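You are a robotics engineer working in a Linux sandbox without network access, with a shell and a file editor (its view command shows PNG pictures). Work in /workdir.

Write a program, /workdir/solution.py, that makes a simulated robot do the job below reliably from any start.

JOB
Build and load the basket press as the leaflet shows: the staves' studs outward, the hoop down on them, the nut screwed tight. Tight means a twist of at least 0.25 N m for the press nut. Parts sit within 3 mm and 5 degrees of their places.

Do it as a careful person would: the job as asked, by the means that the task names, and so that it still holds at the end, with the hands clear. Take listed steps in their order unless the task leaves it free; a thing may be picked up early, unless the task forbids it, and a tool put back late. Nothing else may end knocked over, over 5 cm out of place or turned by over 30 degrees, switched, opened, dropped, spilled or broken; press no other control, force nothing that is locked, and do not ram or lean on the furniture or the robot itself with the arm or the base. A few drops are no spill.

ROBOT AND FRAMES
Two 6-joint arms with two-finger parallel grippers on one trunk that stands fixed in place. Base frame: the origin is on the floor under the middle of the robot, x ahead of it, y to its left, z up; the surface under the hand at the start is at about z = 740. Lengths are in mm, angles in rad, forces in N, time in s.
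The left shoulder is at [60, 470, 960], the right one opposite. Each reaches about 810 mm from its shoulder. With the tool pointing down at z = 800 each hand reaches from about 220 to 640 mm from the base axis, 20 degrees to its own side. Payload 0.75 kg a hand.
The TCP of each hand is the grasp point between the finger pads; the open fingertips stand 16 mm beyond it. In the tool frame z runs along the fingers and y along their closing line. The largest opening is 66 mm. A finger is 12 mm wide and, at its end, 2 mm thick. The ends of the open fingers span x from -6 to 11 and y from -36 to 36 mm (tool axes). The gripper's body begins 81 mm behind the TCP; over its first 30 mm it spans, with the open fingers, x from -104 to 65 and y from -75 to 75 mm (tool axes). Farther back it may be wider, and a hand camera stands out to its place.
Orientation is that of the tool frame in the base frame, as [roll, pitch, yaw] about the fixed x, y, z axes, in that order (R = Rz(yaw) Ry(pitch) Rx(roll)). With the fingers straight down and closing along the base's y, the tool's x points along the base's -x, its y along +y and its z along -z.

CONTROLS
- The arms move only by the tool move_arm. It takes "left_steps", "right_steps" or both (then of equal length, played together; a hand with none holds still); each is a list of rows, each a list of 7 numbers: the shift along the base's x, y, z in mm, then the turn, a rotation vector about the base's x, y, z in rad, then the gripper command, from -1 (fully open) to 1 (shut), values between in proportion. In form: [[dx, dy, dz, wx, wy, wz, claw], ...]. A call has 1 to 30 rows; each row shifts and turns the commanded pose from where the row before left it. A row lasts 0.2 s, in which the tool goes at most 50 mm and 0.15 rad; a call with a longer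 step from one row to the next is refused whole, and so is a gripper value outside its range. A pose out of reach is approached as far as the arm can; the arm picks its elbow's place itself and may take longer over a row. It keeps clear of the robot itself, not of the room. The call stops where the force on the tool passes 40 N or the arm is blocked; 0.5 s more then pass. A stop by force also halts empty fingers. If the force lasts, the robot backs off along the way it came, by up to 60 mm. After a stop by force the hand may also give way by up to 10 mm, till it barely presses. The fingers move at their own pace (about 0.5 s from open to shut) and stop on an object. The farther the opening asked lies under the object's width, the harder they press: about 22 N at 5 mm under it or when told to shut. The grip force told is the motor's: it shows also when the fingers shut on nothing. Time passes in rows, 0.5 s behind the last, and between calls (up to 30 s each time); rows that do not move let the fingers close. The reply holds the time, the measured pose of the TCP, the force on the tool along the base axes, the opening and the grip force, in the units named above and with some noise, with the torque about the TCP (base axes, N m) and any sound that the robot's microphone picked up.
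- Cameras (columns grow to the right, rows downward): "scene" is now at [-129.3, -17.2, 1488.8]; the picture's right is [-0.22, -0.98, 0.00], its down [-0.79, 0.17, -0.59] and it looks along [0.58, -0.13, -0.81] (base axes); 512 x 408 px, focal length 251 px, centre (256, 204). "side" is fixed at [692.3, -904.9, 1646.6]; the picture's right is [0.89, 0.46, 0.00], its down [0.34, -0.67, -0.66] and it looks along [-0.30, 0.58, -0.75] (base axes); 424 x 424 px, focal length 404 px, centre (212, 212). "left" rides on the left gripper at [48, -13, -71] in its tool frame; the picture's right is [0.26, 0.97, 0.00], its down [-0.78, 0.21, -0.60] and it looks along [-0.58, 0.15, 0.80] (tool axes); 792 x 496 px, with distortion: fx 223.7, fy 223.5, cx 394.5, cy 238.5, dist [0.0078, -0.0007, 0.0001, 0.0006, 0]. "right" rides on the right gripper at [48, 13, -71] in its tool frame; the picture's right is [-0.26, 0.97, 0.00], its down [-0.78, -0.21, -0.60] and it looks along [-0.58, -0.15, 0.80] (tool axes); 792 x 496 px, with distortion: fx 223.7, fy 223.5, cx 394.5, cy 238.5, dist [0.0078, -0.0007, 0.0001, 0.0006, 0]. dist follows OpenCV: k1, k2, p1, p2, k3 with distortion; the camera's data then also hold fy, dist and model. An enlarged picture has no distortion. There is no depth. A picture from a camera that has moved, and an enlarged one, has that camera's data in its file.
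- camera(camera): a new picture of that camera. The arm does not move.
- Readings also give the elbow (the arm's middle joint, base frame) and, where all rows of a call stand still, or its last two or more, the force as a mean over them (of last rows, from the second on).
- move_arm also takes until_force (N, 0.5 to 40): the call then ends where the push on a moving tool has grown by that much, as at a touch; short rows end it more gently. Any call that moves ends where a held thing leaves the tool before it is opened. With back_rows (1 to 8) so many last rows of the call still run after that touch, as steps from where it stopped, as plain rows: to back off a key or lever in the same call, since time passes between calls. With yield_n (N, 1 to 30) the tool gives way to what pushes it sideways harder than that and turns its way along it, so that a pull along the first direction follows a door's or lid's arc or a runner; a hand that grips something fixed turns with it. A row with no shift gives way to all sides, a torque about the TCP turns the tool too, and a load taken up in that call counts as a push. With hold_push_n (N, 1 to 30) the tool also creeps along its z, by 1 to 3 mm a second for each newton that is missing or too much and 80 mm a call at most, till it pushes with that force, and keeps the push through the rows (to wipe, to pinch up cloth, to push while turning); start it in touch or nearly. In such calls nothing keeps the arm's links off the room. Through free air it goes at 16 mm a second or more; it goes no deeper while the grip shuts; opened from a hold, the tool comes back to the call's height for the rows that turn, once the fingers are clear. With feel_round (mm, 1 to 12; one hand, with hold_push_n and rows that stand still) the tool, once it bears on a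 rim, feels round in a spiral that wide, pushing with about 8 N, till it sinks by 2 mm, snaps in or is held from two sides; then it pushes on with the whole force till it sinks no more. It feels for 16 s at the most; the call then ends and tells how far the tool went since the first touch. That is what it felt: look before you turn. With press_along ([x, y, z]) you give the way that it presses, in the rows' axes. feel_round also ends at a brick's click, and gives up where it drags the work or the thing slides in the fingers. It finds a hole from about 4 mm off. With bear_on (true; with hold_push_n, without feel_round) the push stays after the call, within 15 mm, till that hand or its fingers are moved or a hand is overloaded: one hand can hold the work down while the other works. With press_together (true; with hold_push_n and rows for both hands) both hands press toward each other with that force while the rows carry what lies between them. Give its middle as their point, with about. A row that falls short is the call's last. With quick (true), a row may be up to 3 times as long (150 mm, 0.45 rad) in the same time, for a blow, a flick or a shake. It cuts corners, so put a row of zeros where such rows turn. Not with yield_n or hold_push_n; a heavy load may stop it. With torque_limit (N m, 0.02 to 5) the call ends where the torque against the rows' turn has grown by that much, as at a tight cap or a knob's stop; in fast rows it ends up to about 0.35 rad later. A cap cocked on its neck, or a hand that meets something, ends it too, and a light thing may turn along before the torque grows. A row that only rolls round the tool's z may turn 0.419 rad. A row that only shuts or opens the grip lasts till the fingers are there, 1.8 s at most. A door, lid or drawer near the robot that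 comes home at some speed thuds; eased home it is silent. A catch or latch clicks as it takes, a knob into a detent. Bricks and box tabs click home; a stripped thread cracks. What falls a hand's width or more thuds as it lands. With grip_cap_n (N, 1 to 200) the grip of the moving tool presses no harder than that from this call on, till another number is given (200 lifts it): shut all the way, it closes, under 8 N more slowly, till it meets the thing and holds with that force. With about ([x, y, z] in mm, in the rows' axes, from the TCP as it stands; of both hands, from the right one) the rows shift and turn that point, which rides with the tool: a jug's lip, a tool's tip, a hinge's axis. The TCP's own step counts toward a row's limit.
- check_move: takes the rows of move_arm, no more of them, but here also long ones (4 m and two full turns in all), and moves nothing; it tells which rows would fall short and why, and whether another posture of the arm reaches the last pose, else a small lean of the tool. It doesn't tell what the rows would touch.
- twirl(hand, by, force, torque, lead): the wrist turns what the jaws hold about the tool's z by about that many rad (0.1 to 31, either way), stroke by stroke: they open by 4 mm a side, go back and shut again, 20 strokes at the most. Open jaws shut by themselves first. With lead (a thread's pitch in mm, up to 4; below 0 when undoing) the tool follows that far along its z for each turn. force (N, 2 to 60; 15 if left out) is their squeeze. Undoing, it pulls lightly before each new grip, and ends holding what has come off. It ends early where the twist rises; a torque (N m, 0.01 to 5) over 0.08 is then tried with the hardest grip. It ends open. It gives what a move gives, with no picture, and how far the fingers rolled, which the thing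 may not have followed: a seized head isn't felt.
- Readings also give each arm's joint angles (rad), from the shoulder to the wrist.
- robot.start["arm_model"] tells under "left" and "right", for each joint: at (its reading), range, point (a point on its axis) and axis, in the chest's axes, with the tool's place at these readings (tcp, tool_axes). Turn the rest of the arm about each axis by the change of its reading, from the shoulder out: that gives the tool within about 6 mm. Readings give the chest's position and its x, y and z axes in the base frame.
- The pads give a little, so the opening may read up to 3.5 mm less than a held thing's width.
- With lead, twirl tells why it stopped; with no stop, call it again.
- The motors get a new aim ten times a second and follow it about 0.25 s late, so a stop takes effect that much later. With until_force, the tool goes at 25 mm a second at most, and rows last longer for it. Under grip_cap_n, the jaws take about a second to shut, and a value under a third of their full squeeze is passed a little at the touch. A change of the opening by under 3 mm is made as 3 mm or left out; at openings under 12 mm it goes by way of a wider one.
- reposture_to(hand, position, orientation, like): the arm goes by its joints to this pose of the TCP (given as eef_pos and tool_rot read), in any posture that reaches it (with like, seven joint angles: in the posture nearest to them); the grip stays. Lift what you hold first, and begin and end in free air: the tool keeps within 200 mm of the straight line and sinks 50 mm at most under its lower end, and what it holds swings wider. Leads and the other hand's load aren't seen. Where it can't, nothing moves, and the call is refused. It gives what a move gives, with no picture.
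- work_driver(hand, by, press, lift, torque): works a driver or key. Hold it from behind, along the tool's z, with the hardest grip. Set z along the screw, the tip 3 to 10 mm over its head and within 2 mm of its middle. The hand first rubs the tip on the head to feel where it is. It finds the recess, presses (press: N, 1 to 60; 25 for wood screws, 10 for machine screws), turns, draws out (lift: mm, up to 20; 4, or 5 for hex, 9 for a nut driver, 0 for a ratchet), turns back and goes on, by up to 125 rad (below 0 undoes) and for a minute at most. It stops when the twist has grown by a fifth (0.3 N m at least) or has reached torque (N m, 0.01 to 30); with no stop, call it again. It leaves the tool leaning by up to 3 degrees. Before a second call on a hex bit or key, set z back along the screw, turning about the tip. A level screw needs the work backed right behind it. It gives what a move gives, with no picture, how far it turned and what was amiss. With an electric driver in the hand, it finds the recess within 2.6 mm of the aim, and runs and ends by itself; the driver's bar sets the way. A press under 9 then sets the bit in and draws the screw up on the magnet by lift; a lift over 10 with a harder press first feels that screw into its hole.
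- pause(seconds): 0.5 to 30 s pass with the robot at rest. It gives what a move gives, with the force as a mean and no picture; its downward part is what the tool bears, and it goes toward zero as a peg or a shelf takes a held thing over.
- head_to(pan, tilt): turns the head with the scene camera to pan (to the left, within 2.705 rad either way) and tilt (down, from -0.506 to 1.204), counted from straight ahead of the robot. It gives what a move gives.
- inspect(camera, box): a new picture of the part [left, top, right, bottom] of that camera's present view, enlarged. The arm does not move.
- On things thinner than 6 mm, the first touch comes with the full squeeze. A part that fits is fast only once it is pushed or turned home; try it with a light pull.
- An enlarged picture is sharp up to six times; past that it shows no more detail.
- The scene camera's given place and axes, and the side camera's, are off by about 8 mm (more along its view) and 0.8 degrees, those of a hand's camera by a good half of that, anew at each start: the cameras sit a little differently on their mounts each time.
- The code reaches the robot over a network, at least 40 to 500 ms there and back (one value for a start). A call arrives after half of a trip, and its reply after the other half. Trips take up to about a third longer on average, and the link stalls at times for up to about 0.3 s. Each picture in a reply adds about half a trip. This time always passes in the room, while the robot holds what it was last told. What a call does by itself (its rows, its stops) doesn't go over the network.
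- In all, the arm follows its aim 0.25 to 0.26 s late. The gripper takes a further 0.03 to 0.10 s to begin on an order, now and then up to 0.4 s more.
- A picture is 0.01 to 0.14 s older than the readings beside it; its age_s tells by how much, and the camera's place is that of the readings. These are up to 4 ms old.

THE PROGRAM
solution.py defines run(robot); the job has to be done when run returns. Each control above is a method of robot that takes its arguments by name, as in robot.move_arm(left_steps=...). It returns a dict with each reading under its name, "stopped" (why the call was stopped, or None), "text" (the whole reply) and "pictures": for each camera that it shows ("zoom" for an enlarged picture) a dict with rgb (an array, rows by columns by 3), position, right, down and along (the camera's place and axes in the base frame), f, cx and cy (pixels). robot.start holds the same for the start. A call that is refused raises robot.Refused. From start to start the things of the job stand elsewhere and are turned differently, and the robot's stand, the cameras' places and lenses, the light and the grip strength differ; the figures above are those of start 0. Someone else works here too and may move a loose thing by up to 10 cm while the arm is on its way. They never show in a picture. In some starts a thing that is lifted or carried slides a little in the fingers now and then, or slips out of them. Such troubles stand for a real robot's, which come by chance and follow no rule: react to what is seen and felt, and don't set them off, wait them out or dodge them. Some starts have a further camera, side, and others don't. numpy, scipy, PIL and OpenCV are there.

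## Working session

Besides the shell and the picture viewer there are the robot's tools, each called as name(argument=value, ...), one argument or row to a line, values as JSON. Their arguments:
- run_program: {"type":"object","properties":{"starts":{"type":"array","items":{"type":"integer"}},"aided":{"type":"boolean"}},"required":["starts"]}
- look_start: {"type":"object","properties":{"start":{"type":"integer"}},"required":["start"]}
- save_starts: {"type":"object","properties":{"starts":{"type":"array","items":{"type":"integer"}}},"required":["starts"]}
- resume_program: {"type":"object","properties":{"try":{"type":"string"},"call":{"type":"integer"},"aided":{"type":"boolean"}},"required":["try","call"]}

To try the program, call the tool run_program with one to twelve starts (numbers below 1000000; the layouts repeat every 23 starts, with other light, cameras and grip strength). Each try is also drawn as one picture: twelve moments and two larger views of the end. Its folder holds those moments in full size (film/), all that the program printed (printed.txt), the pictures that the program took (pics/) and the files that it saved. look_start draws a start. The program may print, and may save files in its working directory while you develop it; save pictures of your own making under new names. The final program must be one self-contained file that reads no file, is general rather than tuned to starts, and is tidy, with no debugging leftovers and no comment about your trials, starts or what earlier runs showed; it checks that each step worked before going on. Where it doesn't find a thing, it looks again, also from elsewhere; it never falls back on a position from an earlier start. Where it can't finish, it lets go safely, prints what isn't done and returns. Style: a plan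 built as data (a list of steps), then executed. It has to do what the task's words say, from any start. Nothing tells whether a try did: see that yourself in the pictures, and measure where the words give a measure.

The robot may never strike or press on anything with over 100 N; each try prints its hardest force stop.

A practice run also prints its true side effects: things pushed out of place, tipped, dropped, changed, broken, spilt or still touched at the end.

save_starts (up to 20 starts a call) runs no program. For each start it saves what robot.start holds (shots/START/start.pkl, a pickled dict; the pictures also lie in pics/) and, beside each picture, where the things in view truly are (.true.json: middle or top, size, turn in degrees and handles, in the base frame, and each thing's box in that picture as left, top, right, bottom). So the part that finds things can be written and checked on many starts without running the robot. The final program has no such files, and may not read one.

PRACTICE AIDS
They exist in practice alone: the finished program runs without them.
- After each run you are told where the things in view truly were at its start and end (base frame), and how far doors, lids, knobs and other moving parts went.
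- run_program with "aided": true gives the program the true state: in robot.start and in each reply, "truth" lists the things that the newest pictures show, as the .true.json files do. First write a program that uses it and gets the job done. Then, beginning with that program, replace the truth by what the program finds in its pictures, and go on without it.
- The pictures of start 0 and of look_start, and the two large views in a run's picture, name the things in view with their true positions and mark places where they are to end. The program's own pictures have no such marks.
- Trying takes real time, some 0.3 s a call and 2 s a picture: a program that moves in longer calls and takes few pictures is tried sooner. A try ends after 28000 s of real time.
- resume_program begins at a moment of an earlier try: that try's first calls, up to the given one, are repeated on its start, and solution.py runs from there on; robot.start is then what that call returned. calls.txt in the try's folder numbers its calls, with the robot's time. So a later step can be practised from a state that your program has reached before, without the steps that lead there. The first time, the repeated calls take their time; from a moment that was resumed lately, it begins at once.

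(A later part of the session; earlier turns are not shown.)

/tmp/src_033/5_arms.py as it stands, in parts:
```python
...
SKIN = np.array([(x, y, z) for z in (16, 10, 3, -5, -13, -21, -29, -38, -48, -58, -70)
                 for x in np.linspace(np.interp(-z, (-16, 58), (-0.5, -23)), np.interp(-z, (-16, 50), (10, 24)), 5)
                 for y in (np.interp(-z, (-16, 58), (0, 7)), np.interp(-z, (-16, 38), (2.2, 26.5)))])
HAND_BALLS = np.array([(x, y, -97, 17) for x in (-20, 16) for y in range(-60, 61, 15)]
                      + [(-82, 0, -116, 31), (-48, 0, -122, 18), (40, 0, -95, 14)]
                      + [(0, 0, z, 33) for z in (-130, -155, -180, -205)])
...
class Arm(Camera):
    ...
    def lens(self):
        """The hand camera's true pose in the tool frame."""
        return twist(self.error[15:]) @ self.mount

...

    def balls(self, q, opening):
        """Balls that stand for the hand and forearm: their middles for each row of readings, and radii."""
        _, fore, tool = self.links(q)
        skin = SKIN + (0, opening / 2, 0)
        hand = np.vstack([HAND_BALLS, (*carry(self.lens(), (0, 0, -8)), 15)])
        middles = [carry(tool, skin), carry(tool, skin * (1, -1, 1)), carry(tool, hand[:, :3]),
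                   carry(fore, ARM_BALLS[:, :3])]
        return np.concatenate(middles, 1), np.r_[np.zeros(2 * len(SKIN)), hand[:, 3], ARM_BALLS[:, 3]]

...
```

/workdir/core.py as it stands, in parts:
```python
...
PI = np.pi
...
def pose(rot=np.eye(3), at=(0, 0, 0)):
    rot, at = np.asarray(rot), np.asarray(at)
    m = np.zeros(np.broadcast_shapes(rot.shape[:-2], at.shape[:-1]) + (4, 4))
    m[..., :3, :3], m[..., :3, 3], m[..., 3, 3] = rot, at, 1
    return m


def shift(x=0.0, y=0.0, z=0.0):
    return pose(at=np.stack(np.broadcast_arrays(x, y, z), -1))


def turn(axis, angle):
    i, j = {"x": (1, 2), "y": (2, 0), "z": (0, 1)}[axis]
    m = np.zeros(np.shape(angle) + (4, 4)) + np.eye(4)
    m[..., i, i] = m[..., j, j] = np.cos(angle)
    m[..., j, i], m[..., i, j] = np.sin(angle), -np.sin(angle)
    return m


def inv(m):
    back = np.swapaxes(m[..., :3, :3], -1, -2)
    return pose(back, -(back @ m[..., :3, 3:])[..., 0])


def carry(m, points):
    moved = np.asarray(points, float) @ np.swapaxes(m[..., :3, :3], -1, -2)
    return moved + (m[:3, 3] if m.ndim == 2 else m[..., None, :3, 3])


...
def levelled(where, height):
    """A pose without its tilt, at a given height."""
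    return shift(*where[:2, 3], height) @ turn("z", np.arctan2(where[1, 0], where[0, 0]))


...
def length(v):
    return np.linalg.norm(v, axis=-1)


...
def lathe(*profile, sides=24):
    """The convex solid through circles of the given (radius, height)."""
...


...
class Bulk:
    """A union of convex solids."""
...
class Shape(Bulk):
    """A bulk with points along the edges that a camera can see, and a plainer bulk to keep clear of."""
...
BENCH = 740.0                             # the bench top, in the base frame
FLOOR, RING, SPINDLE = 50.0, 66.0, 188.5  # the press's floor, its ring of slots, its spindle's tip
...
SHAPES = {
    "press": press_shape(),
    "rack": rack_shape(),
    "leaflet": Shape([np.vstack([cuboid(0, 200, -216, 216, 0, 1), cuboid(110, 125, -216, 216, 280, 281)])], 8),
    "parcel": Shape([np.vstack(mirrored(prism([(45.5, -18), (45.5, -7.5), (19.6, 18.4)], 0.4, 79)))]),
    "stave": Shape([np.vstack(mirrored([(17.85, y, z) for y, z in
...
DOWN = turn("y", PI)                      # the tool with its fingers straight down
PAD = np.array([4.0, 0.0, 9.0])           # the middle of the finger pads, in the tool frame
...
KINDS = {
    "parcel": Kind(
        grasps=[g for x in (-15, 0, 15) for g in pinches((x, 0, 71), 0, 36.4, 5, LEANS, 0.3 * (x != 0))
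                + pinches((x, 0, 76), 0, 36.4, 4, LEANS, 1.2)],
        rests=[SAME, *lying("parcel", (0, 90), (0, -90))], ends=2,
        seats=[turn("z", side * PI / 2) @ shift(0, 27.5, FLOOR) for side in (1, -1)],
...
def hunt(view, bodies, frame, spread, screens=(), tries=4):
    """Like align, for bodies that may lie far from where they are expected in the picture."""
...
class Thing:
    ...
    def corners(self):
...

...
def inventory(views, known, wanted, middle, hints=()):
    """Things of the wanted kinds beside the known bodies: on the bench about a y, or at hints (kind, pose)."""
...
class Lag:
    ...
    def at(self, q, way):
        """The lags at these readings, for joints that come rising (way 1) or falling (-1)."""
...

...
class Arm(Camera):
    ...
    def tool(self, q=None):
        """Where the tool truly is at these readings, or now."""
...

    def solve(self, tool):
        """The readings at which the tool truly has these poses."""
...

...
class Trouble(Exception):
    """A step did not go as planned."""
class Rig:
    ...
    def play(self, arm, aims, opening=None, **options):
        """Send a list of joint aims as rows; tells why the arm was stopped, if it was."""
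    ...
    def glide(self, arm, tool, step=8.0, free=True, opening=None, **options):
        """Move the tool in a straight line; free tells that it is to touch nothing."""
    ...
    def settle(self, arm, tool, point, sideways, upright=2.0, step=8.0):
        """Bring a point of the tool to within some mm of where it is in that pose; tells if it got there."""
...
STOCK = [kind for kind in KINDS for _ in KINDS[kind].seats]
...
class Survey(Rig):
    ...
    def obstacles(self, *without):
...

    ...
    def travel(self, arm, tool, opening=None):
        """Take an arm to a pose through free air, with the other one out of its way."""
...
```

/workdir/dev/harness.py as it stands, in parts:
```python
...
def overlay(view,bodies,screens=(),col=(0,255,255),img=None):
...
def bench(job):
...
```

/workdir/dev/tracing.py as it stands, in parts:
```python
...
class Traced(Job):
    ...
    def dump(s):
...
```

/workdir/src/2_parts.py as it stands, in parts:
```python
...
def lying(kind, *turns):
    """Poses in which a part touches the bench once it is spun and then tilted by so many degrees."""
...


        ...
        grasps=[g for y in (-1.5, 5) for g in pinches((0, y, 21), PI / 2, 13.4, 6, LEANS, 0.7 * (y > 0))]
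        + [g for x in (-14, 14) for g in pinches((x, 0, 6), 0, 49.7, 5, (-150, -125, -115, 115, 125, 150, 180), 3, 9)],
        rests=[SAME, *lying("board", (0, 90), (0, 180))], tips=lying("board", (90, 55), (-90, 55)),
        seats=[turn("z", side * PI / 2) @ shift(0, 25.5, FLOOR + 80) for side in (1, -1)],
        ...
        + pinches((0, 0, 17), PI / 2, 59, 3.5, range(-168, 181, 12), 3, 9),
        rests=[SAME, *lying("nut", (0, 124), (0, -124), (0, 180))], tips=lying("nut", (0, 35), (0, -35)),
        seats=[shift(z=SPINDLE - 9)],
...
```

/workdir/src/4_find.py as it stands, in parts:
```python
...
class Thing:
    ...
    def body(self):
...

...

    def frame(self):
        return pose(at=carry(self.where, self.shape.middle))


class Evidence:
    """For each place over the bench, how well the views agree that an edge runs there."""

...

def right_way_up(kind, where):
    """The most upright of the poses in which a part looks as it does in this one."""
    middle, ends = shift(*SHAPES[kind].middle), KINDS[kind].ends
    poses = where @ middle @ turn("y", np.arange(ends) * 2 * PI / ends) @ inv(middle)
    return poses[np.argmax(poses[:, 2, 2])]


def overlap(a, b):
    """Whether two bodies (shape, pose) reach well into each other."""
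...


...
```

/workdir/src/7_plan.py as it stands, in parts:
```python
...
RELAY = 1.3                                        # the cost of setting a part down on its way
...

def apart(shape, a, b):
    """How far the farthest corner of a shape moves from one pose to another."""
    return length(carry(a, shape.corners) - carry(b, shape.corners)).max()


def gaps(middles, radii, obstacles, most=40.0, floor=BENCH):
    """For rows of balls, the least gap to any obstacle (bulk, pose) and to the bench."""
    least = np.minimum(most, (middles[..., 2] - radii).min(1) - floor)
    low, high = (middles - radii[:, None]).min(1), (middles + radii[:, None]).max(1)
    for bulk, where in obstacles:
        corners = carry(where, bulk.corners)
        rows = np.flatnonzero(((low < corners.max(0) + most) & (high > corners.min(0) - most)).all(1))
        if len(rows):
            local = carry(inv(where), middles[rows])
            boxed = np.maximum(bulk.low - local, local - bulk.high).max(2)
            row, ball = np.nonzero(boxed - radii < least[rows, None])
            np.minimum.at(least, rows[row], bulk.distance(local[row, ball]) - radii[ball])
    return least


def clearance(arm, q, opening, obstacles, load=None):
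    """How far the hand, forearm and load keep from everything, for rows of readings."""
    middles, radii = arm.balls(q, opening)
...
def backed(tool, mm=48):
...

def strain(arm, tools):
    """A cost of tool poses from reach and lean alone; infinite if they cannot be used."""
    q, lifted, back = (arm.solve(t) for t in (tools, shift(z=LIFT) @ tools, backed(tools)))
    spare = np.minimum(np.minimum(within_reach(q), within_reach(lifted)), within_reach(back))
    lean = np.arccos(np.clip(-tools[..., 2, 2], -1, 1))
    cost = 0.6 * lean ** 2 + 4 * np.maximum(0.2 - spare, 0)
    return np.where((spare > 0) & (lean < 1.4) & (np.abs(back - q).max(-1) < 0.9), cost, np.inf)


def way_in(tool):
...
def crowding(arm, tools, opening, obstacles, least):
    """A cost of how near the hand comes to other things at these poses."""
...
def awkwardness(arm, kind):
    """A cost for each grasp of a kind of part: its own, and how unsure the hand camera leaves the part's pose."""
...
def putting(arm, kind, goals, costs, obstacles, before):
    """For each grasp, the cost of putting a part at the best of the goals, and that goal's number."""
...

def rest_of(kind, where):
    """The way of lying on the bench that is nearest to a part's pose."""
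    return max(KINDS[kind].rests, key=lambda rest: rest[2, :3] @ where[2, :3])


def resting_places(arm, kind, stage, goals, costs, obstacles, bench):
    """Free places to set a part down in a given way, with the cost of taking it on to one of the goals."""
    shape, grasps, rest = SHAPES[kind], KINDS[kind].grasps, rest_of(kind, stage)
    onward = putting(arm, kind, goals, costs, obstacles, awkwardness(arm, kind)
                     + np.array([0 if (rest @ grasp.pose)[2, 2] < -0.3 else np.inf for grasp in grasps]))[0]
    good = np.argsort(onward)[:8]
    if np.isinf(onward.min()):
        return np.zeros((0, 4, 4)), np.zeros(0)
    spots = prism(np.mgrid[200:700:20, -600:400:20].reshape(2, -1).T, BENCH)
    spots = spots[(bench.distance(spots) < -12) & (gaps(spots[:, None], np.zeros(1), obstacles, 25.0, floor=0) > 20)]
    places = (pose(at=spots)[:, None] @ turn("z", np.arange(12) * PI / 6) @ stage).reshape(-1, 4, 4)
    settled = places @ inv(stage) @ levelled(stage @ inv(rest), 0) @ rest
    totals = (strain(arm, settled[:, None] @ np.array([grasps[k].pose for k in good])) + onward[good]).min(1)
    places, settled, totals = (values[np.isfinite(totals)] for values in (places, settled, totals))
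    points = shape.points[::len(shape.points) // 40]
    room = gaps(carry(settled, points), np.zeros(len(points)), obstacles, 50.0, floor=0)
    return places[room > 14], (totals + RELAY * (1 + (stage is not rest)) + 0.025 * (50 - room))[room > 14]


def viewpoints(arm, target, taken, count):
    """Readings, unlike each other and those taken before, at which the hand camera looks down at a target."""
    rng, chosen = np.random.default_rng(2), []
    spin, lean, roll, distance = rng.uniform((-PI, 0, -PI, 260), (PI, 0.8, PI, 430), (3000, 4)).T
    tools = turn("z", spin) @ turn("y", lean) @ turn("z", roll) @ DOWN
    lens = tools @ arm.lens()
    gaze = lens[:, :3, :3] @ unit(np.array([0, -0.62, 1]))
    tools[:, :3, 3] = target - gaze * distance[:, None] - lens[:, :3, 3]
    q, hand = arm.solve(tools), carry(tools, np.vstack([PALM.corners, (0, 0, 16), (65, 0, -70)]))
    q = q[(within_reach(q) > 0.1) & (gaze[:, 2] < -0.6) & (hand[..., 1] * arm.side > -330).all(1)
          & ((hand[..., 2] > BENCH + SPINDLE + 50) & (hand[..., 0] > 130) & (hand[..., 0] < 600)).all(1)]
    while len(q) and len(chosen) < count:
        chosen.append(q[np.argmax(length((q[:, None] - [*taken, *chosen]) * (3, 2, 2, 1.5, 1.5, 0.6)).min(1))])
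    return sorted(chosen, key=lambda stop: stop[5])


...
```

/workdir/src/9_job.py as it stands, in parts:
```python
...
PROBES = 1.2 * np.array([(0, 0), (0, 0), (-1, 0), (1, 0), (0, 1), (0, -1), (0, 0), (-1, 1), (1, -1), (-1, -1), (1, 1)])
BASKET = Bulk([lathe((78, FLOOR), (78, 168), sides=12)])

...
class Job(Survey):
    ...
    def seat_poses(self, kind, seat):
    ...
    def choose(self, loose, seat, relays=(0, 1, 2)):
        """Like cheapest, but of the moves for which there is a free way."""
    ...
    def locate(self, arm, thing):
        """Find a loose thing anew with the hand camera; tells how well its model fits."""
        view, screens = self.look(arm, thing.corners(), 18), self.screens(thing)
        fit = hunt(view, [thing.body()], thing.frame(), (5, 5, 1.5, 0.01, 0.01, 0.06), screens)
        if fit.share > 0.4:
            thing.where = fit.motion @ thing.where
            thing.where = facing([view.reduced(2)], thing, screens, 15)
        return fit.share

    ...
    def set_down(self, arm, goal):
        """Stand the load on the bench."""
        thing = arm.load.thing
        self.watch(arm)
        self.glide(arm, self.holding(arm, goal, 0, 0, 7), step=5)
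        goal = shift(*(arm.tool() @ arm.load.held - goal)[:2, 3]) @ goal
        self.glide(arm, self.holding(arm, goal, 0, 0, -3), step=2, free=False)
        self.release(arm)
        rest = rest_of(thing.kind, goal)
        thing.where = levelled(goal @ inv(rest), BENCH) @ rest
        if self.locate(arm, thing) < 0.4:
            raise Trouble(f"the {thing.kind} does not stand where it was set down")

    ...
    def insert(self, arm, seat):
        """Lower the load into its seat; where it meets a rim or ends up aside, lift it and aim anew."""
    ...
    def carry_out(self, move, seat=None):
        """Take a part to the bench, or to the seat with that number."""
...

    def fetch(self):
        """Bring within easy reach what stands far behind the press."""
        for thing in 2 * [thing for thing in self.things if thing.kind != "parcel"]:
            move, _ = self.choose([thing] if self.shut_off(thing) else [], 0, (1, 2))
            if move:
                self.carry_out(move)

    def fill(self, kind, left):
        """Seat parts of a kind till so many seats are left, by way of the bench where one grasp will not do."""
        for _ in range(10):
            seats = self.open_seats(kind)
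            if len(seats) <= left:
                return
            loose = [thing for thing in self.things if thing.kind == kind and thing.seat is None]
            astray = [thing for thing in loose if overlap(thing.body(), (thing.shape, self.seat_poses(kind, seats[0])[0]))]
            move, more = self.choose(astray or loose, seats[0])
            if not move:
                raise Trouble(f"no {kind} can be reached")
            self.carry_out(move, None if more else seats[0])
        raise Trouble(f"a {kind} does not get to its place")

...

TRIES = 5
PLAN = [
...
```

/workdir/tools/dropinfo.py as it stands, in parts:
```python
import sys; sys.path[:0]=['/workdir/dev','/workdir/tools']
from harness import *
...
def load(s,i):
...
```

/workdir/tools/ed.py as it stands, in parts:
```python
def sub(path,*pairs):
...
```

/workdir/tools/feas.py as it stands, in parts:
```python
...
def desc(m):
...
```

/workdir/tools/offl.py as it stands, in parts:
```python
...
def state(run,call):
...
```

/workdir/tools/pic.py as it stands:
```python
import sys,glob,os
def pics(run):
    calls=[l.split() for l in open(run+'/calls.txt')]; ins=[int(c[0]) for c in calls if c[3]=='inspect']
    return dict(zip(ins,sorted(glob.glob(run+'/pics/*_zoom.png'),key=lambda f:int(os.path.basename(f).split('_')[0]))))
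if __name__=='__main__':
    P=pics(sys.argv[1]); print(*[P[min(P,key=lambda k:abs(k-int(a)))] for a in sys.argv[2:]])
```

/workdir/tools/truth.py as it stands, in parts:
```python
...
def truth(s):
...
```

```bash
cd /workdir && cat > /tmp/e.py <<'E'
import sys; sys.path.insert(0,'/workdir/tools')
from ed import *
sub('7_plan.py',
'''def apart(shape, a, b):
    """How far the farthest corner of a shape moves from one pose to another."""
    return length(carry(a, shape.corners) - carry(b, shape.corners)).max()


''','',
'''def rest_of(kind, where):
    """The way of lying on the bench that is nearest to a part's pose."""
    return max(KINDS[kind].rests, key=lambda rest: rest[2, :3] @ where[2, :3])


''','',
'''    settled = places @ inv(stage) @ levelled(stage @ inv(rest), 0) @ rest
''','''    settled = places @ inv(stage) @ shift(z=-BENCH) @ at_rest(kind, stage)
''',
'''def viewpoints(arm, target, taken, count):''',
'''def uprearing(arm, parcel, obstacles):
    """Ways (cost, tool poses, end pose) to stand a lying parcel up: a fingertip bears on its top near one end and
    draws it over that end's lower edge."""
    face = np.sign(parcel.where[2, 1])
    for end in (-1, 1):
        foot = parcel.where @ pose(np.array([(0, end * face, 0), (0, 0, face), (end, 0, 0)]),
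                                   (0, -18.2 * face, 39.7 * (1 + end)))
        tipped = foot @ turn("y", np.linspace(0, 1, 25) * np.arccos(-foot[2, 0]))
        places, points = tipped @ inv(foot) @ parcel.where, parcel.shape.points[::4]
        room = gaps(carry(places[::4], points), np.zeros(len(points)), obstacles, 15.0, floor=0)
        if foot[2, 0] > 0.15 or room[1:].min() < min(2, room[0] - 1):
            continue
        tips = np.vstack([carry(foot, (-5, 0, 42)), *carry(tipped[:21], [(-5, 0, 29)]),
                          carry(levelled(foot, foot[2, 3]), [(48, 0, 16), (60, 0, 30)])])
        for lean, aside, spin in product((0.25, 0.5, 0.75), np.arange(-3, 4) * 0.25, np.arange(4) * PI / 2):
            hand = levelled(foot, 0) @ turn("x", aside) @ turn("y", lean) @ turn("z", spin) @ DOWN
            tools = pose(hand[:3, :3], tips) @ shift(-4.7, 0, -16)
            cost = strain(arm, tools[::4]).max() + 0.1 * (15 - room[1:].min())
            if cost < np.inf:
                yield cost + crowding(arm, np.vstack([way_in(tools[0]), tools[::4]]), 0, obstacles, 1), tools, places[-1]


def viewpoints(arm, target, taken, count):''')
sub('4_find.py',
'''def right_way_up(kind, where):
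    """The most upright of the poses in which a part looks as it does in this one."""
    middle, ends = shift(*SHAPES[kind].middle), KINDS[kind].ends
    poses = where @ middle @ turn("y", np.arange(ends) * 2 * PI / ends) @ inv(middle)
    return poses[np.argmax(poses[:, 2, 2])]
''',
'''def apart(shape, a, b):
    """How far the farthest corner of a shape moves from one pose to another."""
    return length(carry(a, shape.corners) - carry(b, shape.corners)).max()


def rest_of(kind, where):
    """The way of lying on the bench that is nearest to a part's pose."""
    return max(KINDS[kind].rests, key=lambda rest: rest[2, :3] @ where[2, :3])


def at_rest(kind, where):
    rest = rest_of(kind, where)
    return levelled(where @ inv(rest), BENCH) @ rest


def right_way_up(kind, where):
    """The most upright pose in which a part looks as it does in this one; flat on the bench if it nearly is."""
    middle, ends = shift(*SHAPES[kind].middle), KINDS[kind].ends
    poses = where @ middle @ turn("y", np.arange(ends) * 2 * PI / ends) @ inv(middle)
    where = poses[np.argmax(poses[:, 2, 2])]
    return at_rest(kind, where) if apart(SHAPES[kind], where, at_rest(kind, where)) < 5 else where
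''',
'''    def frame(self):
        return pose(at=carry(self.where, self.shape.middle))
''',
'''    def frame(self):
        return pose(at=carry(self.where, self.shape.middle))

    def upright(self):
        return self.where[2, 2] > 0.995
''')
sub('9_job.py',
'''        fit = hunt(view, [thing.body()], thing.frame(), (5, 5, 1.5, 0.01, 0.01, 0.06), screens)
''','''        tilt = 0.01 if thing.upright() else 0.04
        fit = hunt(view, [thing.body()], thing.frame(), (5, 5, 1.5, tilt, tilt, 0.06), screens)
''',
'''        rest = rest_of(thing.kind, goal)
        thing.where = levelled(goal @ inv(rest), BENCH) @ rest
''','''        thing.where = at_rest(thing.kind, goal)
''',
'''    def fetch(self):''',
'''    def stand_up(self, parcel):
        """Tip a parcel that lies on a face onto its end."""
        def best(arms):
            ways = [(*way, arm) for arm in arms for way in uprearing(arm, parcel, self.obstacles(parcel))]
            way = min(ways, key=lambda way: way[0], default=[np.inf])
            if np.isinf(way[0]):
                raise Trouble("there is no room to stand a parcel up")
            return way[1:]

        tools, _, arm = best(self.arms)
        self.travel(arm, backed(tools[0], 70), 40)
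        if self.locate(arm, parcel) < 0.4:
            raise Trouble("a parcel is not where it was")
        tools, standing, _ = best([arm])
        self.travel(arm, backed(tools[0], 30), 0.1)
        self.settle(arm, tools[0], PAD, 1.2, 1.5, step=5)
        self.play(arm, arm.solve(tools[[0, 1, 1, *range(1, len(tools))]]) - arm.lag.at(arm.q, 0))
        self.glide(arm, backed(arm.tool(), 48), opening=40)
        parcel.where = at_rest("parcel", right_way_up("parcel", standing))
        if self.locate(arm, parcel) < 0.4:
            raise Trouble("the parcel has not come to stand")

    def fetch(self):''',
'''            loose = [thing for thing in self.things if thing.kind == kind and thing.seat is None]
            astray = [thing for thing in loose if overlap(thing.body(), (thing.shape, self.seat_poses(kind, seats[0])[0]))]
            move, more = self.choose(astray or loose, seats[0])
            if not move:
                raise Trouble(f"no {kind} can be reached")
            self.carry_out(move, None if more else seats[0])
''','''            loose = [thing for thing in self.things if thing.seat is None]
            astray = [thing for thing in loose if overlap(thing.body(), (BASKET, self.press))][:1]
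            parts = astray or [thing for thing in loose if thing.kind == kind]
            move, more = self.choose(parts, seats[0]) if parts and parts[0].kind == kind else self.choose(parts, 0, (1, 2))
            fallen = [thing for thing in parts if thing.kind == "parcel" and thing.where[2, 2] < 0.85]
            if move:
                self.carry_out(move, None if more else seats[0])
            elif fallen:
                self.stand_up(fallen[0])
            else:
                raise Trouble(f"no {kind} can be reached")
''',
'''BASKET = Bulk([lathe((78, FLOOR), (78, 168), sides=12)])''','''BASKET = Shape([lathe((78, FLOOR), (78, 168), sides=12)], 10)''',
'TRIES = 5','TRIES = 8')
E
python3 /tmp/e.py && bash tools/build.sh && python3 -c "import core" && for s in 52 54 101 102; do ls runs/029_start$s | grep -E "state|drop.*pkl" | tr '\n' ' '; echo; tail -1 runs/029_start$s/calls.txt; done; python3 tools/dropinfo.py
```

```text
drop0.pkl drop1.pkl drop2.pkl drop3.pkl drop4.pkl state_0000_0.0.pkl state_0014_8.8.pkl state_0063_176.6.pkl state_0105_249.0.pkl state_0113_297.0.pkl state_0117_313.8.pkl state_0120_319.0.pkl state_0132_344.8.pkl state_0177_412.2.pkl state_0186_435.5.pkl state_0189_440.3.pkl state_0199_463.1.pkl state_0202_467.9.pkl state_0214_500.7.pkl state_0259_569.4.pkl state_0263_588.0.pkl state_0266_593.8.pkl state_0279_624.3.pkl state_0282_629.0.pkl state_0296_654.9.pkl state_0341_722.3.pkl state_0346_745.0.pkl state_0349_750.2.pkl state_0357_767.2.pkl state_0360_772.1.pkl state_0375_799.0.pkl state_0420_866.7.pkl state_0425_888.9.pkl state_0428_894.4.pkl state_0439_912.7.pkl state_0481_977.7.pkl 
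481 978.4 s inspect
drop0.pkl drop1.pkl drop2.pkl drop3.pkl drop4.pkl state_0000_0.0.pkl state_0008_3.9.pkl state_0057_157.9.pkl state_0093_223.1.pkl state_0104_274.8.pkl state_0115_296.2.pkl state_0118_300.7.pkl state_0127_324.9.pkl state_0162_375.9.pkl state_0173_398.7.pkl state_0188_431.5.pkl state_0201_462.9.pkl state_0240_521.6.pkl state_0251_552.0.pkl state_0254_556.4.pkl state_0264_584.6.pkl state_0267_589.1.pkl state_0279_616.4.pkl state_0318_676.9.pkl state_0329_704.1.pkl state_0332_708.5.pkl state_0341_728.9.pkl state_0344_733.4.pkl state_0356_754.0.pkl state_0392_811.5.pkl state_0403_846.5.pkl state_0406_851.5.pkl state_0446_920.9.pkl 
446 921.4 s inspect
drop0.pkl drop1.pkl drop2.pkl drop3.pkl drop4.pkl state_0000_0.0.pkl state_0010_8.8.pkl state_0061_190.8.pkl state_0099_261.1.pkl state_0110_316.6.pkl state_0120_346.0.pkl state_0129_369.4.pkl state_0170_436.1.pkl state_0182_462.6.pkl state_0185_467.2.pkl state_0195_494.6.pkl state_0204_519.5.pkl state_0242_582.1.pkl state_0251_606.2.pkl state_0261_632.4.pkl state_0264_637.2.pkl state_0273_662.1.pkl state_0311_724.7.pkl state_0315_743.2.pkl state_0318_748.7.pkl state_0329_771.9.pkl state_0337_788.3.pkl state_0378_853.6.pkl state_0380_859.7.pkl state_0383_865.3.pkl state_0392_885.1.pkl state_0434_952.4.pkl 
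434 953.1 s inspect
drop0.pkl drop1.pkl drop2.pkl drop3.pkl drop4.pkl state_0000_0.0.pkl state_0010_8.7.pkl state_0059_163.1.pkl state_0098_224.4.pkl state_0111_285.6.pkl state_0122_314.9.pkl state_0132_340.5.pkl state_0173_394.9.pkl state_0177_411.0.pkl state_0180_415.2.pkl state_0191_438.1.pkl state_0201_456.7.pkl state_0242_511.1.pkl state_0250_527.7.pkl state_0253_531.8.pkl state_0262_554.3.pkl state_0272_578.9.pkl state_0313_633.8.pkl state_0325_673.5.pkl state_0328_677.7.pkl state_0338_700.9.pkl state_0341_705.0.pkl state_0352_723.7.pkl state_0394_781.3.pkl state_0402_798.1.pkl state_0405_802.2.pkl state_0414_816.7.pkl state_0455_870.0.pkl 
455 870.2 s inspect
52 press [ 430. -149.] rack [480. 131.]
    stave [455.  16. 771.] tilt 90 yaw 138 foot [764.0, 779.0] from [425.  15. 839.] d 30
    stave [505. -40. 792.] tilt 0 yaw -165 foot [740.0, 844.0] from [498. -46. 906.] d 9
    stave [327. 139. 746.] tilt 86 yaw -163 foot [735.0, 757.0] from [425.  15. 839.] d 158
    stave [384. 185. 746.] tilt 86 yaw 162 foot [735.0, 757.0] from [425.  15. 839.] d 175
    stave [ 575. -200.  747.] tilt 90 yaw -72 foot [740.0, 755.0] from [ 552. -229.  943.] d 37
    hoop [ 516. -344.  748.] tilt 0 yaw -77 foot [740.0, 756.0] from [ 513. -351.  835.] d 8
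    board [ 365. -307.  753.] tilt 0 yaw -83 foot [740.0, 767.0] from [ 366. -307.  812.] d 1
    block [ 412. -108.  819.] tilt 0 yaw 88 foot [806.0, 832.0] from [ 427. -114.  922.] d 16
    parcel [362.  51. 767.] tilt 90 yaw 20 foot [722.0, 812.0] from [379. -51. 993.] d 103
    board [ 458. -402.  754.] tilt 178 yaw -81 foot [739.0, 769.0] from [ 478. -326.  881.] d 79
    block [ 596. -456.  753.] tilt 0 yaw 35 foot [740.0, 766.0] from [ 589. -383.  908.] d 73
    nut [ 279. -251.  756.] tilt 0 yaw -82 foot [740.0, 772.0] from [ 289. -240.  800.] d 14
54 press [428. -51.] rack [480. 229.]
    stave [597. 382. 792.] tilt 0 yaw -80 foot [740.0, 844.0] from [595. 113. 913.] d 269
    stave [240. -15. 746.] tilt 86 yaw -61 foot [735.0, 757.0] from [286.  35. 860.] d 68
    stave [615. -64. 747.] tilt 90 yaw -55 foot [740.0, 755.0] from [ 551. -110.  895.] d 79
    stave [349.  79.   7.] tilt 90 yaw 134 foot [0.0, 15.0] from [390. 143. 817.] d 76
    stave [606. 109. 792.] tilt 0 yaw 131 foot [740.0, 844.0] from [595. 113. 913.] d 12
    stave [ 273. -206.  792.] tilt 0 yaw 90 foot [740.0, 844.0] from [ 262. -186.  774.] d 23
    stave [418.  90. 773.] tilt 109 yaw -90 foot [739.0, 808.0] from [390. 143. 817.] d 60
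    hoop [ 543. -265.  748.] tilt 0 yaw 82 foot [740.0, 756.0] from [ 535. -241.  911.] d 25
    parcel [253. 464. 758.] tilt 90 yaw 2 foot [740.0, 777.0] from [ 246.  391. 1032.] d 73
    board [ 216. -523.  753.] tilt 0 yaw -91 foot [740.0, 767.0] from [ 252. -520. 1090.] d 36
    block [ 469. -567.  753.] tilt 90 yaw -106 foot [740.0, 766.0] from [ 453. -447.  864.] d 122
    parcel [249. 252. 758.] tilt 90 yaw 141 foot [740.0, 777.0] from [285. 297. 860.] d 58
    board [ 397. -321.  753.] tilt 0 yaw 125 foot [740.0, 767.0] from [ 392. -323.  843.] d 5
    block [ 475. -181.  753.] tilt 90 yaw -73 foot [740.0, 766.0] from [ 423.  -33. 1002.] d 157
    nut [320. -30. 756.] tilt 124 yaw -169 foot [721.0, 791.0] from [410. -39. 989.] d 91
101 press [ 477. -154.] rack [528. 126.]
    stave [ 506. -124.  813.] tilt 90 yaw -112 foot [806.0, 821.0] from [422. -99. 834.] d 88
    stave [ 276. -117.  746.] tilt 86 yaw -95 foot [735.0, 757.0] from [400. -91. 890.] d 127
    stave [ 684. -151.  746.] tilt 86 yaw 112 foot [735.0, 757.0] from [422. -99. 834.] d 267
    stave [345.  51. 758.] tilt 90 yaw -172 foot [740.0, 776.0] from [400. -91. 890.] d 153
    stave [663. 217. 792.] tilt 0 yaw -39 foot [740.0, 844.0] from [649. 190. 776.] d 30
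    stave [420.  27. 746.] tilt 86 yaw 160 foot [735.0, 757.0] from [400. -91. 890.] d 120
    stave [574. 270. 792.] tilt 0 yaw -2 foot [740.0, 844.0] from [543. 214. 812.] d 64
    hoop [ 538. -324.  748.] tilt 0 yaw 48 foot [740.0, 756.0] from [ 518. -287.  970.] d 42
    parcel [365. -76. 762.] tilt 93 yaw -23 foot [740.0, 785.0] from [385. -61. 951.] d 25
    board [ 316. -207.  753.] tilt 0 yaw 127 foot [740.0, 767.0] from [ 325. -205.  986.] d 9
    block [445. -12. 757.] tilt 90 yaw -101 foot [740.0, 773.0] from [ 465. -109.  981.] d 99
    parcel [261. 122. 758.] tilt 90 yaw 51 foot [740.0, 777.0] from [317. 105. 921.] d 58
    board [ 611. -201.  753.] tilt 0 yaw 98 foot [740.0, 767.0] from [ 519. -159.  911.] d 101
    block [ 383. -354.  753.] tilt 0 yaw 160 foot [740.0, 766.0] from [ 402. -332.  893.] d 29
    nut [ 421. -125.  818.] tilt 90 yaw -101 foot [784.0, 853.0] from [ 477. -154.  949.] d 63
102 press [ 428. -147.] rack [476. 133.]
    stave [578. 186. 756.] tilt 76 yaw -100 foot [735.0, 776.0] from [561.  85. 875.] d 102
    stave [274. 190. 792.] tilt 0 yaw -68 foot [740.0, 844.0] from [271. 128. 788.] d 62
    stave [ 458. -115.  830.] tilt 49 yaw -35 foot [787.0, 872.0] from [409. -98. 896.] d 52
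    stave [ 566. -180.  746.] tilt 86 yaw 121 foot [735.0, 757.0] from [409. -98. 896.] d 177
    stave [340.  35. 758.] tilt 90 yaw 57 foot [740.0, 776.0] from [279.  61. 810.] d 66
    stave [545. 320. 792.] tilt 0 yaw -14 foot [740.0, 844.0] from [539. 327. 810.] d 9
    hoop [ 477. -257.  802.] tilt 15 yaw -67 foot [770.0, 834.0] from [ 426. -148.  927.] d 120
    parcel [ 545. -299.  758.] tilt 90 yaw -57 foot [740.0, 777.0] from [ 471. -140. 1014.] d 176
    board [ 281. -193.  765.] tilt 90 yaw -19 foot [740.0, 790.0] from [ 304. -153.  870.] d 46
    block [ 456. -274.  753.] tilt 90 yaw 134 foot [740.0, 766.0] from [ 443. -222.  900.] d 53
    parcel [374. 228. 780.] tilt 0 yaw 74 foot [740.0, 820.0] from [367. 210. 836.] d 19
    board [ 336. -625.  753.] tilt 0 yaw 133 foot [740.0, 767.0] from [ 349. -610.  840.] d 20
    block [ 522. -578.  753.] tilt 0 yaw -18 foot [740.0, 766.0] from [ 531. -547.  846.] d 32
    nut [228. -16. 756.] tilt 124 yaw 139 foot [721.0, 791.0] from [ 362. -112.  959.] d 165
```

```bash
cd /workdir && cat > tools/dropinv.py <<'E'
"""Inventory on a scene with dropped parts, against the truth."""
import sys; sys.path[:0]=['/workdir/dev','/workdir/tools']
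from dropinfo import *
for a in sys.argv[1:]:
    s,i=map(int,a.split(':')); d=load(s,i); t0=time.time()
    K=[(SHAPES[k],w) for k,w in d['fixtures']]
    things,missing=inventory(d['views'],K,STOCK,K[0][1][1,3],d['things']+d['gone'])
    pickle.dump([(t.kind,t.where) for t in things],open(f'/tmp/found_{s}_{i}.pkl','wb'))
    cv2.imwrite(f'/tmp/found_{s}_{i}.jpg',overlay(d['views'][0],K+[t.body() for t in things]))
    print(a,'missing',missing,'%.0fs'%(time.time()-t0))
    T=[t for t in d['truth'] if t['name'].split()[1] in KINDS]
    for t in things:
        c=t.frame()[:3,3]; u=min([u for u in T if u['name'].split()[1]==t.kind],key=lambda u:length(np.array(u['centre'])-c),default=None)
        if u is None: print('   ',t.kind,c.round(),'no truth'); continue
        e=length(np.array(u['centre'])-c); tilt=np.degrees(np.arccos(.99999*t.where[2,2]))
        if e>5 or tilt>3 or u.get('tilt',0)>3: print('   ',t.kind,c.round(),'e %.0f tilt %.0f/%.0f'%(e,tilt,u.get('tilt',0)),'up',t.where[2,:3].round(1),'low %.0f'%t.corners()[:,2].min(),flush=True)
E
(OMP_NUM_THREADS=1 timeout 570 python3 tools/dropinv.py 52:4 54:4 > /tmp/a.txt 2>&1 ) & (OMP_NUM_THREADS=1 timeout 570 python3 tools/dropinv.py 101:4 102:4 > /tmp/b.txt 2>&1); wait; cat /tmp/a.txt /tmp/b.txt
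```

```text
52:4 missing [] 153s
    stave [383. 186. 746.] e 1 tilt 86/86 up [-0.  -1.   0.1] low 740
    stave [ 574. -199.  748.] e 2 tilt 90/90 up [-0.  1.  0.] low 740
    board [ 457. -400.  755.] e 2 tilt 179/178 up [-0. -0. -1.] low 742
    stave [328. 141. 746.] e 2 tilt 86/86 up [ 0.  -1.   0.1] low 739
    stave [455.  17. 772.] e 2 tilt 90/90 up [0. 1. 0.] low 764
    parcel [360.  52. 768.] e 2 tilt 90/90 up [ 0.7 -0.7  0. ] low 741
54:4 missing ['stave'] 153s
    block [ 472. -182.  753.] e 4 tilt 0/90 up [-0.  0.  1.] low 740
    stave [238. -15. 746.] e 2 tilt 86/86 up [-0.  -1.   0.1] low 740
    stave [613. -65. 748.] e 3 tilt 90/90 up [0. 1. 0.] low 740
    nut [318. -30. 757.] e 2 tilt 124/124 up [ 0.1  0.8 -0.6] low 740
    parcel [250. 253. 757.] e 2 tilt 89/90 up [ 0. -1.  0.] low 738
    stave [417.  89. 773.] e 2 tilt 109/109 up [-0.9 -0.1 -0.3] low 740
    parcel [254. 466. 757.] e 2 tilt 91/90 up [ 0. -1. -0.] low 739
    board [ 210. -526.  751.] e 7 tilt 0/0 up [-0. -0.  1.] low 738
    block [ 463. -566.  754.] e 6 tilt 0/90 up [0. 0. 1.] low 741
101:4 missing [] 128s
    hoop [ 534. -328.  748.] e 5 tilt 0/0 up [ 0. -0.  1.] low 740
    board [ 607. -205.  753.] e 5 tilt 0/0 up [-0. -0.  1.] low 740
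    block [443. -15. 754.] e 5 tilt 0/90 up [0. 0. 1.] low 741
    stave [ 680. -155.  747.] e 6 tilt 86/86 up [-0.  -1.   0.1] low 741
    stave [418.  23. 746.] e 4 tilt 86/86 up [-0.  -1.   0.1] low 740
    stave [343.  48. 758.] e 4 tilt 90/90 up [1. 0. 0.] low 740
    stave [ 273. -121.  746.] e 4 tilt 86/86 up [-0.  -1.   0.1] low 740
    stave [ 503. -128.  814.] e 5 tilt 90/90 up [-0.  1.  0.] low 806
    parcel [259. 119. 757.] e 4 tilt 90/90 up [ 0. -1. -0.] low 738
    nut [ 418. -129.  818.] e 5 tilt 89/90 up [-0.3  1.   0. ] low 790
    parcel [363. -79. 762.] e 4 tilt 88/93 up [-0.  1.  0.] low 741
    stave [574. 276. 795.] e 7 tilt 0/0 up [-0.  0.  1.] low 743
102:4 missing [] 157s
    stave [610. 250. 791.] e 7 tilt 1/0 up [0. 0. 1.] low 739
    stave [540. 324. 792.] e 6 tilt 1/0 up [-0. -0.  1.] low 740
    block [ 454. -271.  753.] e 4 tilt 0/90 up [-0.  0.  1.] low 740
    stave [337.  37. 758.] e 4 tilt 90/90 up [-1.  0.  0.] low 740
    stave [ 563. -176.  747.] e 5 tilt 86/86 up [ 0.  -1.   0.1] low 741
    board [ 279. -192.  765.] e 2 tilt 90/90 up [-0.  1.  0.] low 740
    nut [225. -14. 756.] e 4 tilt 124/124 up [-0.1 -0.8 -0.6] low 740
    parcel [369. 231. 780.] e 6 tilt 0/0 up [0. 0. 1.] low 740
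    stave [574. 192. 754.] e 7 tilt 75/76 up [-0.  -1.   0.3] low 738
    hoop [ 475. -254.  802.] e 4 tilt 16/15 up [-0.3 -0.   1. ] low 770
    stave [ 456. -112.  829.] e 4 tilt 49/49 up [ 0.1 -0.7  0.7] low 791
    parcel [ 543. -295.  759.] e 4 tilt 90/90 up [-0.  1.  0.] low 740
    board [ 340. -626.  748.] e 7 tilt 0/0 up [-0.  0.  1.] low 735
```

```bash
cd /workdir && cat > tools/dropplan.py <<'E'
"""Can the planner bring each tumbled part to a seat?"""
import sys; sys.path[:0]=['/workdir/dev','/workdir/tools']
from offl import *
from feas import desc
for a in sys.argv[1:]:
    s,i=map(int,a.split(':')); job=state(f'runs/029_start{s}',9999); job.__dict__.setdefault('headings',None)
    job.things=[Thing(k,w) for k,w in pickle.load(open(f'/tmp/found_{s}_{i}.pkl','rb'))]
    odd=[t for t in job.things if not t.upright() or t.corners()[:,2].min()>BENCH+10]
    odd.sort(key=lambda t:-t.frame()[2,3])
    for t in odd:
        t0=time.time(); out=[f'{s} {t.kind} {t.frame()[:3,3].round()} up {t.where[2,:3].round(1)}']
        for k in range(4):
            m,more=job.choose([t],0)
            if not m and t.kind=='parcel':
                W=[(*w,arm) for arm in job.arms for w in uprearing(arm,t,job.obstacles(t))]; w=min(W,key=lambda w:w[0],default=[np.inf])
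                out.append('UP %.1f of %d'%(w[0],len(W)))
                if w[0]<99: t.where=at_rest('parcel',right_way_up('parcel',w[2])); out.append(w[3].name+str(t.where[:3,3].round())); continue
            if not m: out.append('!!'); break
            out.append(desc(m)+'>'*more); t.moves+=1
            if not more: break
            t.where=at_rest(t.kind,m.goal)
        if m: job.things.remove(t)
        print(*out,'%.0fs'%(time.time()-t0),flush=True)
E
(OMP_NUM_THREADS=1 timeout 570 python3 tools/dropplan.py 52:4 54:4 > /tmp/a.txt 2>&1 ) & (OMP_NUM_THREADS=1 timeout 570 python3 tools/dropplan.py 101:4 102:4 > /tmp/b.txt 2>&1); wait; cat /tmp/a.txt /tmp/b.txt
```

```text
52 block [ 412. -107.  819.] up [ 0. -0.  1.] blR26/15/15:1.2 1s
52 stave [455.  17. 772.] up [0. 1. 0.] stR36/15/75:8.3~0.22,0> stR10/0/0:0.5 3s
52 parcel [360.  52. 768.] up [ 0.7 -0.7  0. ] UP inf of 0 !! 2s
52 board [ 457. -400.  755.] up [-0. -0. -1.] boR50/1/0:12.1>> boR50/0/0:14.7>> boR50/0/0:17.7>> boR50/0/0:20.7>> 12s
52 stave [ 574. -199.  748.] up [-0.  1.  0.] stR36/12/12:10.0>> stR36/48/42:7.0> stR10/0/0:0.5 6s
52 stave [383. 186. 746.] up [-0.  -1.   0.1] stL36/32/54:7.6> stR10/0/0:0.5 2s
52 stave [328. 141. 746.] up [ 0.  -1.   0.1] stL36/11/75:6.6> stR10/0/0:0.5 2s
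54 stave [417.  89. 773.] up [-0.9 -0.1 -0.3] stL10/9/20:11.3~0.67,4>> stR10/15/75:2.2 4s
54 parcel [254. 466. 757.] up [ 0. -1. -0.] UP 0.0 of 150 left[252. 524. 740.] paL36/0/0:2.8> paR36/30/30:1.5 2s
54 parcel [250. 253. 757.] up [ 0. -1.  0.] UP 0.0 of 76 left[287. 298. 740.] paL36/0/0:2.8> paR36/30/30:1.5 2s
54 nut [318. -30. 757.] up [ 0.1  0.8 -0.6] !! 8s
54 stave [613. -65. 748.] up [0. 1. 0.] stR36/24/24:10.6>> stR36/48/42:6.9> stR10/15/15:0.4 7s
54 stave [238. -15. 746.] up [-0.  -1.   0.1] stR36/16/16:9.5>> stR36/32/54:6.9> stR10/15/15:0.4 7s
101 nut [ 418. -129.  818.] up [-0.3  1.   0. ] !! 5s
101 stave [ 503. -128.  814.] up [-0.  1.  0.] stR36/1/0:10.7>> stR36/48/42:7.1> stR10/0/0:0.6 11s
101 parcel [363. -79. 762.] up [-0.  1.  0.] UP inf of 0 !! 1s
101 stave [343.  48. 758.] up [1. 0. 0.] stR10/15/75:4.2> stR10/0/0:0.6 2s
101 parcel [259. 119. 757.] up [ 0. -1. -0.] UP 0.0 of 74 left[304.  82. 740.] paR36/30/30:1.5 1s
101 stave [ 680. -155.  747.] up [-0.  -1.   0.1] stR36/40/40:13.0~0.22,0>> stL36/26/60:6.9> stR10/0/0:0.6 6s
101 stave [ 273. -121.  746.] up [-0.  -1.   0.1] stR36/8/78:7.5> stR10/0/0:0.6 2s
101 stave [418.  23. 746.] up [-0.  -1.   0.1] stL36/20/66:6.3> stR10/0/0:0.6 1s
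102 stave [ 456. -112.  829.] up [ 0.1 -0.7  0.7] stR10/74/52:4.9 2s
102 hoop [ 475. -254.  802.] up [-0.3 -0.   1. ] hoR6/16/0:0.9 1s
102 board [ 279. -192.  765.] up [-0.  1.  0.] boR13/15/75:1.8 1s
102 parcel [ 543. -295.  759.] up [-0.  1.  0.] UP inf of 0 !! 1s
102 stave [337.  37. 758.] up [-1.  0.  0.] stR10/15/75:5.6~-0.44,-4 1s
102 nut [225. -14. 756.] up [-0.1 -0.8 -0.6] nuL59/44/44:11.7>> nuL59/8/8:13.9>> nuR59/4/4:16.9>> nuR59/4/4:19.9>> 24s
102 stave [574. 192. 754.] up [-0.  -1.   0.3] stL36/33/42:5.6> stR10/0/0:0.6 2s
102 stave [ 563. -176.  747.] up [ 0.  -1.   0.1] stR36/16/16:13.1~-0.44,0>> stL36/11/75:8.0> stR10/0/0:0.6 41s
```

```bash
cd /workdir && cat > /tmp/e.py <<'E'
import sys; sys.path.insert(0,'/workdir/tools')
from ed import *
sub('7_plan.py',
'''def strain(arm, tools):
    """A cost of tool poses from reach and lean alone; infinite if they cannot be used."""
''','''def off_bench(arm, tools):
    """For which tool poses the hand's body keeps off the bench."""
    balls = arm.hand()
    return (tools[..., 2, :3] @ balls[:, :3].T + tools[..., 2, 3:] > BENCH + 0.5 + 1.25 * balls[:, 3]).all(-1)


def strain(arm, tools):
    """A cost of tool poses from reach and lean alone; infinite if they cannot be used."""
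''',
'''    return np.where((spare > 0) & (lean < 1.4) & (np.abs(back - q).max(-1) < 0.9), cost, np.inf)''',
'''    usable = (spare > 0) & (lean < 1.4) & (np.abs(back - q).max(-1) < 0.9) & off_bench(arm, tools)
    return np.where(usable, cost, np.inf)''',
'''    shape, grasps, rest = SHAPES[kind], KINDS[kind].grasps, rest_of(kind, stage)
    onward = putting(arm, kind, goals, costs, obstacles, awkwardness(arm, kind)
                     + np.array([0 if (rest @ grasp.pose)[2, 2] < -0.3 else np.inf for grasp in grasps]))[0]
''','''    shape, rest = SHAPES[kind], at_rest(kind, stage)
    grasps = np.array([grasp.pose for grasp in KINDS[kind].grasps])
    before = np.where(off_bench(arm, rest @ grasps) & ((rest @ grasps)[:, 2, 2] < -0.3), awkwardness(arm, kind), np.inf)
    onward = putting(arm, kind, goals, costs, obstacles, before)[0]
''',
'''    settled = places @ inv(stage) @ shift(z=-BENCH) @ at_rest(kind, stage)
    totals = (strain(arm, settled[:, None] @ np.array([grasps[k].pose for k in good])) + onward[good]).min(1)
''','''    settled = places @ inv(stage) @ shift(z=-BENCH) @ rest
    totals = (strain(arm, settled[:, None] @ grasps[good]) + onward[good]).min(1)
''',
'''    return places[room > 14], (totals + RELAY * (1 + (stage is not rest)) + 0.025 * (50 - room))[room > 14]''',
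'''    totals += RELAY * (1 + length(stage[2, :3] - rest[2, :3])) + 0.025 * (50 - room)
    return places[room > 14], totals[room > 14]''')
sub('5_arms.py',
'''    def balls(self, q, opening):''','''    def hand(self):
        """Balls (x, y, z, radius in the tool frame) that stand for the hand's body and its camera."""
        return np.vstack([HAND_BALLS, (*carry(self.lens(), (0, 0, -8)), 15)])

    def balls(self, q, opening):''',
'''        skin = SKIN + (0, opening / 2, 0)
        hand = np.vstack([HAND_BALLS, (*carry(self.lens(), (0, 0, -8)), 15)])
''','''        skin, hand = SKIN + (0, opening / 2, 0), self.hand()
''')
sub('2_parts.py',
'(-150, -125, -115, 115, 125, 150, 180), 3, 9)','(-150, -135, -125, 125, 135, 150, 180), 3, 9)',
'tips=lying("board", (90, 55), (-90, 55))','tips=lying("board", *product((90, -90), (55, 70)))',
'tips=lying("nut", (0, 35), (0, -35))','tips=lying("nut", *product((0, 180), (30, 50)))')
E
python3 /tmp/e.py && bash tools/build.sh && sed -i 's/^    for t in odd:/    for t in odd:\n        if os.environ.get("K") and t.kind not in os.environ["K"]: job.things.remove(t); continue/' tools/dropplan.py
(K="board nut parcel" OMP_NUM_THREADS=1 timeout 570 python3 tools/dropplan.py 52:4 54:4 > /tmp/a.txt 2>&1 ) & (K="board nut parcel" OMP_NUM_THREADS=1 timeout 570 python3 tools/dropplan.py 101:4 102:4 > /tmp/b.txt 2>&1); wait; cat /tmp/a.txt /tmp/b.txt
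```

```text
52 parcel [360.  52. 768.] up [ 0.7 -0.7  0. ] UP inf of 0 !! 2s
52 board [ 457. -400.  755.] up [-0. -0. -1.] boR50/46/65:7.9> boR13/15/15:0.4 2s
54 parcel [254. 466. 757.] up [ 0. -1. -0.] UP 0.0 of 140 left[252. 524. 740.] paL36/0/0:2.8> paR36/30/30:1.5 3s
54 parcel [250. 253. 757.] up [ 0. -1.  0.] UP 0.0 of 72 left[287. 298. 740.] paL36/0/0:2.8> paR36/30/30:1.5 3s
54 nut [318. -30. 757.] up [ 0.1  0.8 -0.6] !! 9s
101 nut [ 418. -129.  818.] up [-0.3  1.   0. ] !! 6s
101 parcel [363. -79. 762.] up [-0.  1.  0.] UP inf of 0 !! 1s
101 parcel [259. 119. 757.] up [ 0. -1. -0.] UP 0.0 of 70 left[304.  82. 740.] paR36/30/30:1.5 1s
102 board [ 279. -192.  765.] up [-0.  1.  0.] boR13/15/75:1.8 2s
102 parcel [ 543. -295.  759.] up [-0.  1.  0.] UP inf of 0 !! 1s
102 nut [225. -14. 756.] up [-0.1 -0.8 -0.6] nuL59/32/32:11.6>> nuL59/28/46:8.7> nuR26/0/0:0.5 16s
```

```bash
cd /workdir && for d in runs/028_* runs/03[0-2]_*; do grep -E "^PRINT Trouble" $d/log.txt | sed "s|^|$(basename $d) |" | cut -c1-130; done; grep -h -E "^STOCK [2-9]" runs/028_*/log.txt runs/03[0-2]_*/log.txt | cut -c1-200 | head -30
```

```text
028_start101 PRINT Trouble: the right arm finds no free way
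028_start101 PRINT Trouble: the parcel has left the fingers
028_start101 PRINT Trouble: the left arm was stopped on its way: stopped in row 20 (left hand): the held thing left the tool; the 
028_start101 PRINT Trouble: the hoop is not seen well in the fingers
028_start97 PRINT Trouble: the hoop is not seen well in the fingers
028_start97 PRINT Trouble: the hoop is not seen well in the fingers
028_start97 PRINT Trouble: the right arm was stopped on its way: stopped in row 14 (right hand): the held thing left the tool; the
028_start97 PRINT Trouble: a board is not where it was
028_start99 PRINT Trouble: the stave cannot be brought to its place
028_start99 PRINT Trouble: the stave cannot be brought to its place
030_start108 PRINT Trouble: the left arm was stopped on its way: stopped in row 4 (left hand): the held thing left the tool; the c
030_start108 PRINT Trouble: the left arm was stopped on its way: stopped in row 6 (left hand): the held thing left the tool; the c
031_start109 PRINT Trouble: the right arm was stopped on its way: stopped in row 6 (right hand): the held thing left the tool; the
031_start109 PRINT Trouble: a block is not where it was
031_start110 PRINT Trouble: a block is not where it was
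031_start111 PRINT Trouble: the fingers do not get round the parcel
032_start114 PRINT Trouble: the right arm was stopped on its way: stopped in row 9 (right hand): the held thing left the tool; the
032_start114 PRINT Trouble: the right arm was stopped on its way: stopped in row 20 (right hand): the held thing left the tool; th
032_start114 PRINT Trouble: the block has left the fingers
032_start115 PRINT Trouble: the left arm was stopped on its way: stopped in row 6 (left hand): the held thing left the tool; the c
032_start116 PRINT Trouble: a block is not where it was
STOCK 2 9 views missing [] odd 23s
STOCK 3 9 views missing [] odd stave[ 343. -502.  737.]~block[ -7. 118.  -3.  -0.  -0. 154.] parcel[420.  71. 740.]~parcel[-17.  22.  -0.   0.   0. 177.] 20s
STOCK 4 9 views missing [] odd stave[318. 103. 745.]~parcel[-54. -79.   5. -80.  34. -38.] 20s
STOCK 5 9 views missing [] odd 15s
STOCK 2 17 views missing [] odd 38s
STOCK 3 9 views missing [] odd 13s
STOCK 4 9 views missing [] odd 18s
STOCK 5 9 views missing [] odd board[ 305. -209.  740.]~board[ 4. 29.  0.  0.  0. 31.] 17s
STOCK 6 9 views missing [] odd board[ 308. -274.  740.]~board[ 42. -24.   0.   0.   0.  31.] 16s
STOCK 2 9 views missing [] odd stave[ 263. -320.  740.]~board[ 45. -91.   0.  -0.  -0.  33.] stave[ 500. -279.  740.]~board[-12. 142.   0.  -0.   0.   4.] 21s
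STOCK 3 9 views missing [] odd stave[ 263. -320.  741.]~board[ 45. -91.   1.  -0.  -0.  33.] stave[ 500. -280.  740.]~board[-12. 142.   0.  -0.   0.   4.] 21s
STOCK 2 9 views missing [] odd parcel[358.  96. 740.]~parcel[ -4.  -3.  -0.   0.  -1. 150.] 29s
STOCK 3 9 views missing [] odd parcel[351. 207. 739.]~parcel[-21.  -8.  -1.  -1.  -0.  -1.] 25s
STOCK 2 9 views missing [] odd parcel[ 290. -328.  740.]~parcel[ 28. -19.  -0.   1.  -0.  -1.] 16s
STOCK 3 9 views missing [] odd block[ 587. -582.  742.]~hoop[ 27. -64.   2.   0.   0.  88.] 7s
STOCK 2 9 views missing [] odd block[ 608. -695.  740.]~block[ 105.   -5.    0.    0.    0. -172.] 9s
STOCK 2 9 views missing [] odd block[ 354. -638.  733.]~block[-7.  9. -7. -0.  0.  0.] 15s
STOCK 2 9 views missing [] odd stave[ 544. -186.  740.]~stave[-48.  11.   0.   0.   0.  -1.] 27s
STOCK 3 9 views missing [] odd block[ 412. -586.  739.]~block[ -82.    1.   -1.   -0.    0. -115.] 20s
STOCK 4 9 views missing [] odd 18s
STOCK 2 9 views missing [] odd stave[325. 245. 741.]~stave[46. 25.  1. -0.  0.  2.] 23s
STOCK 2 9 views missing [] odd block[ 225. -543.  740.]~block[ 30. -54.   0.  -0.  -0. 179.] 11s
```

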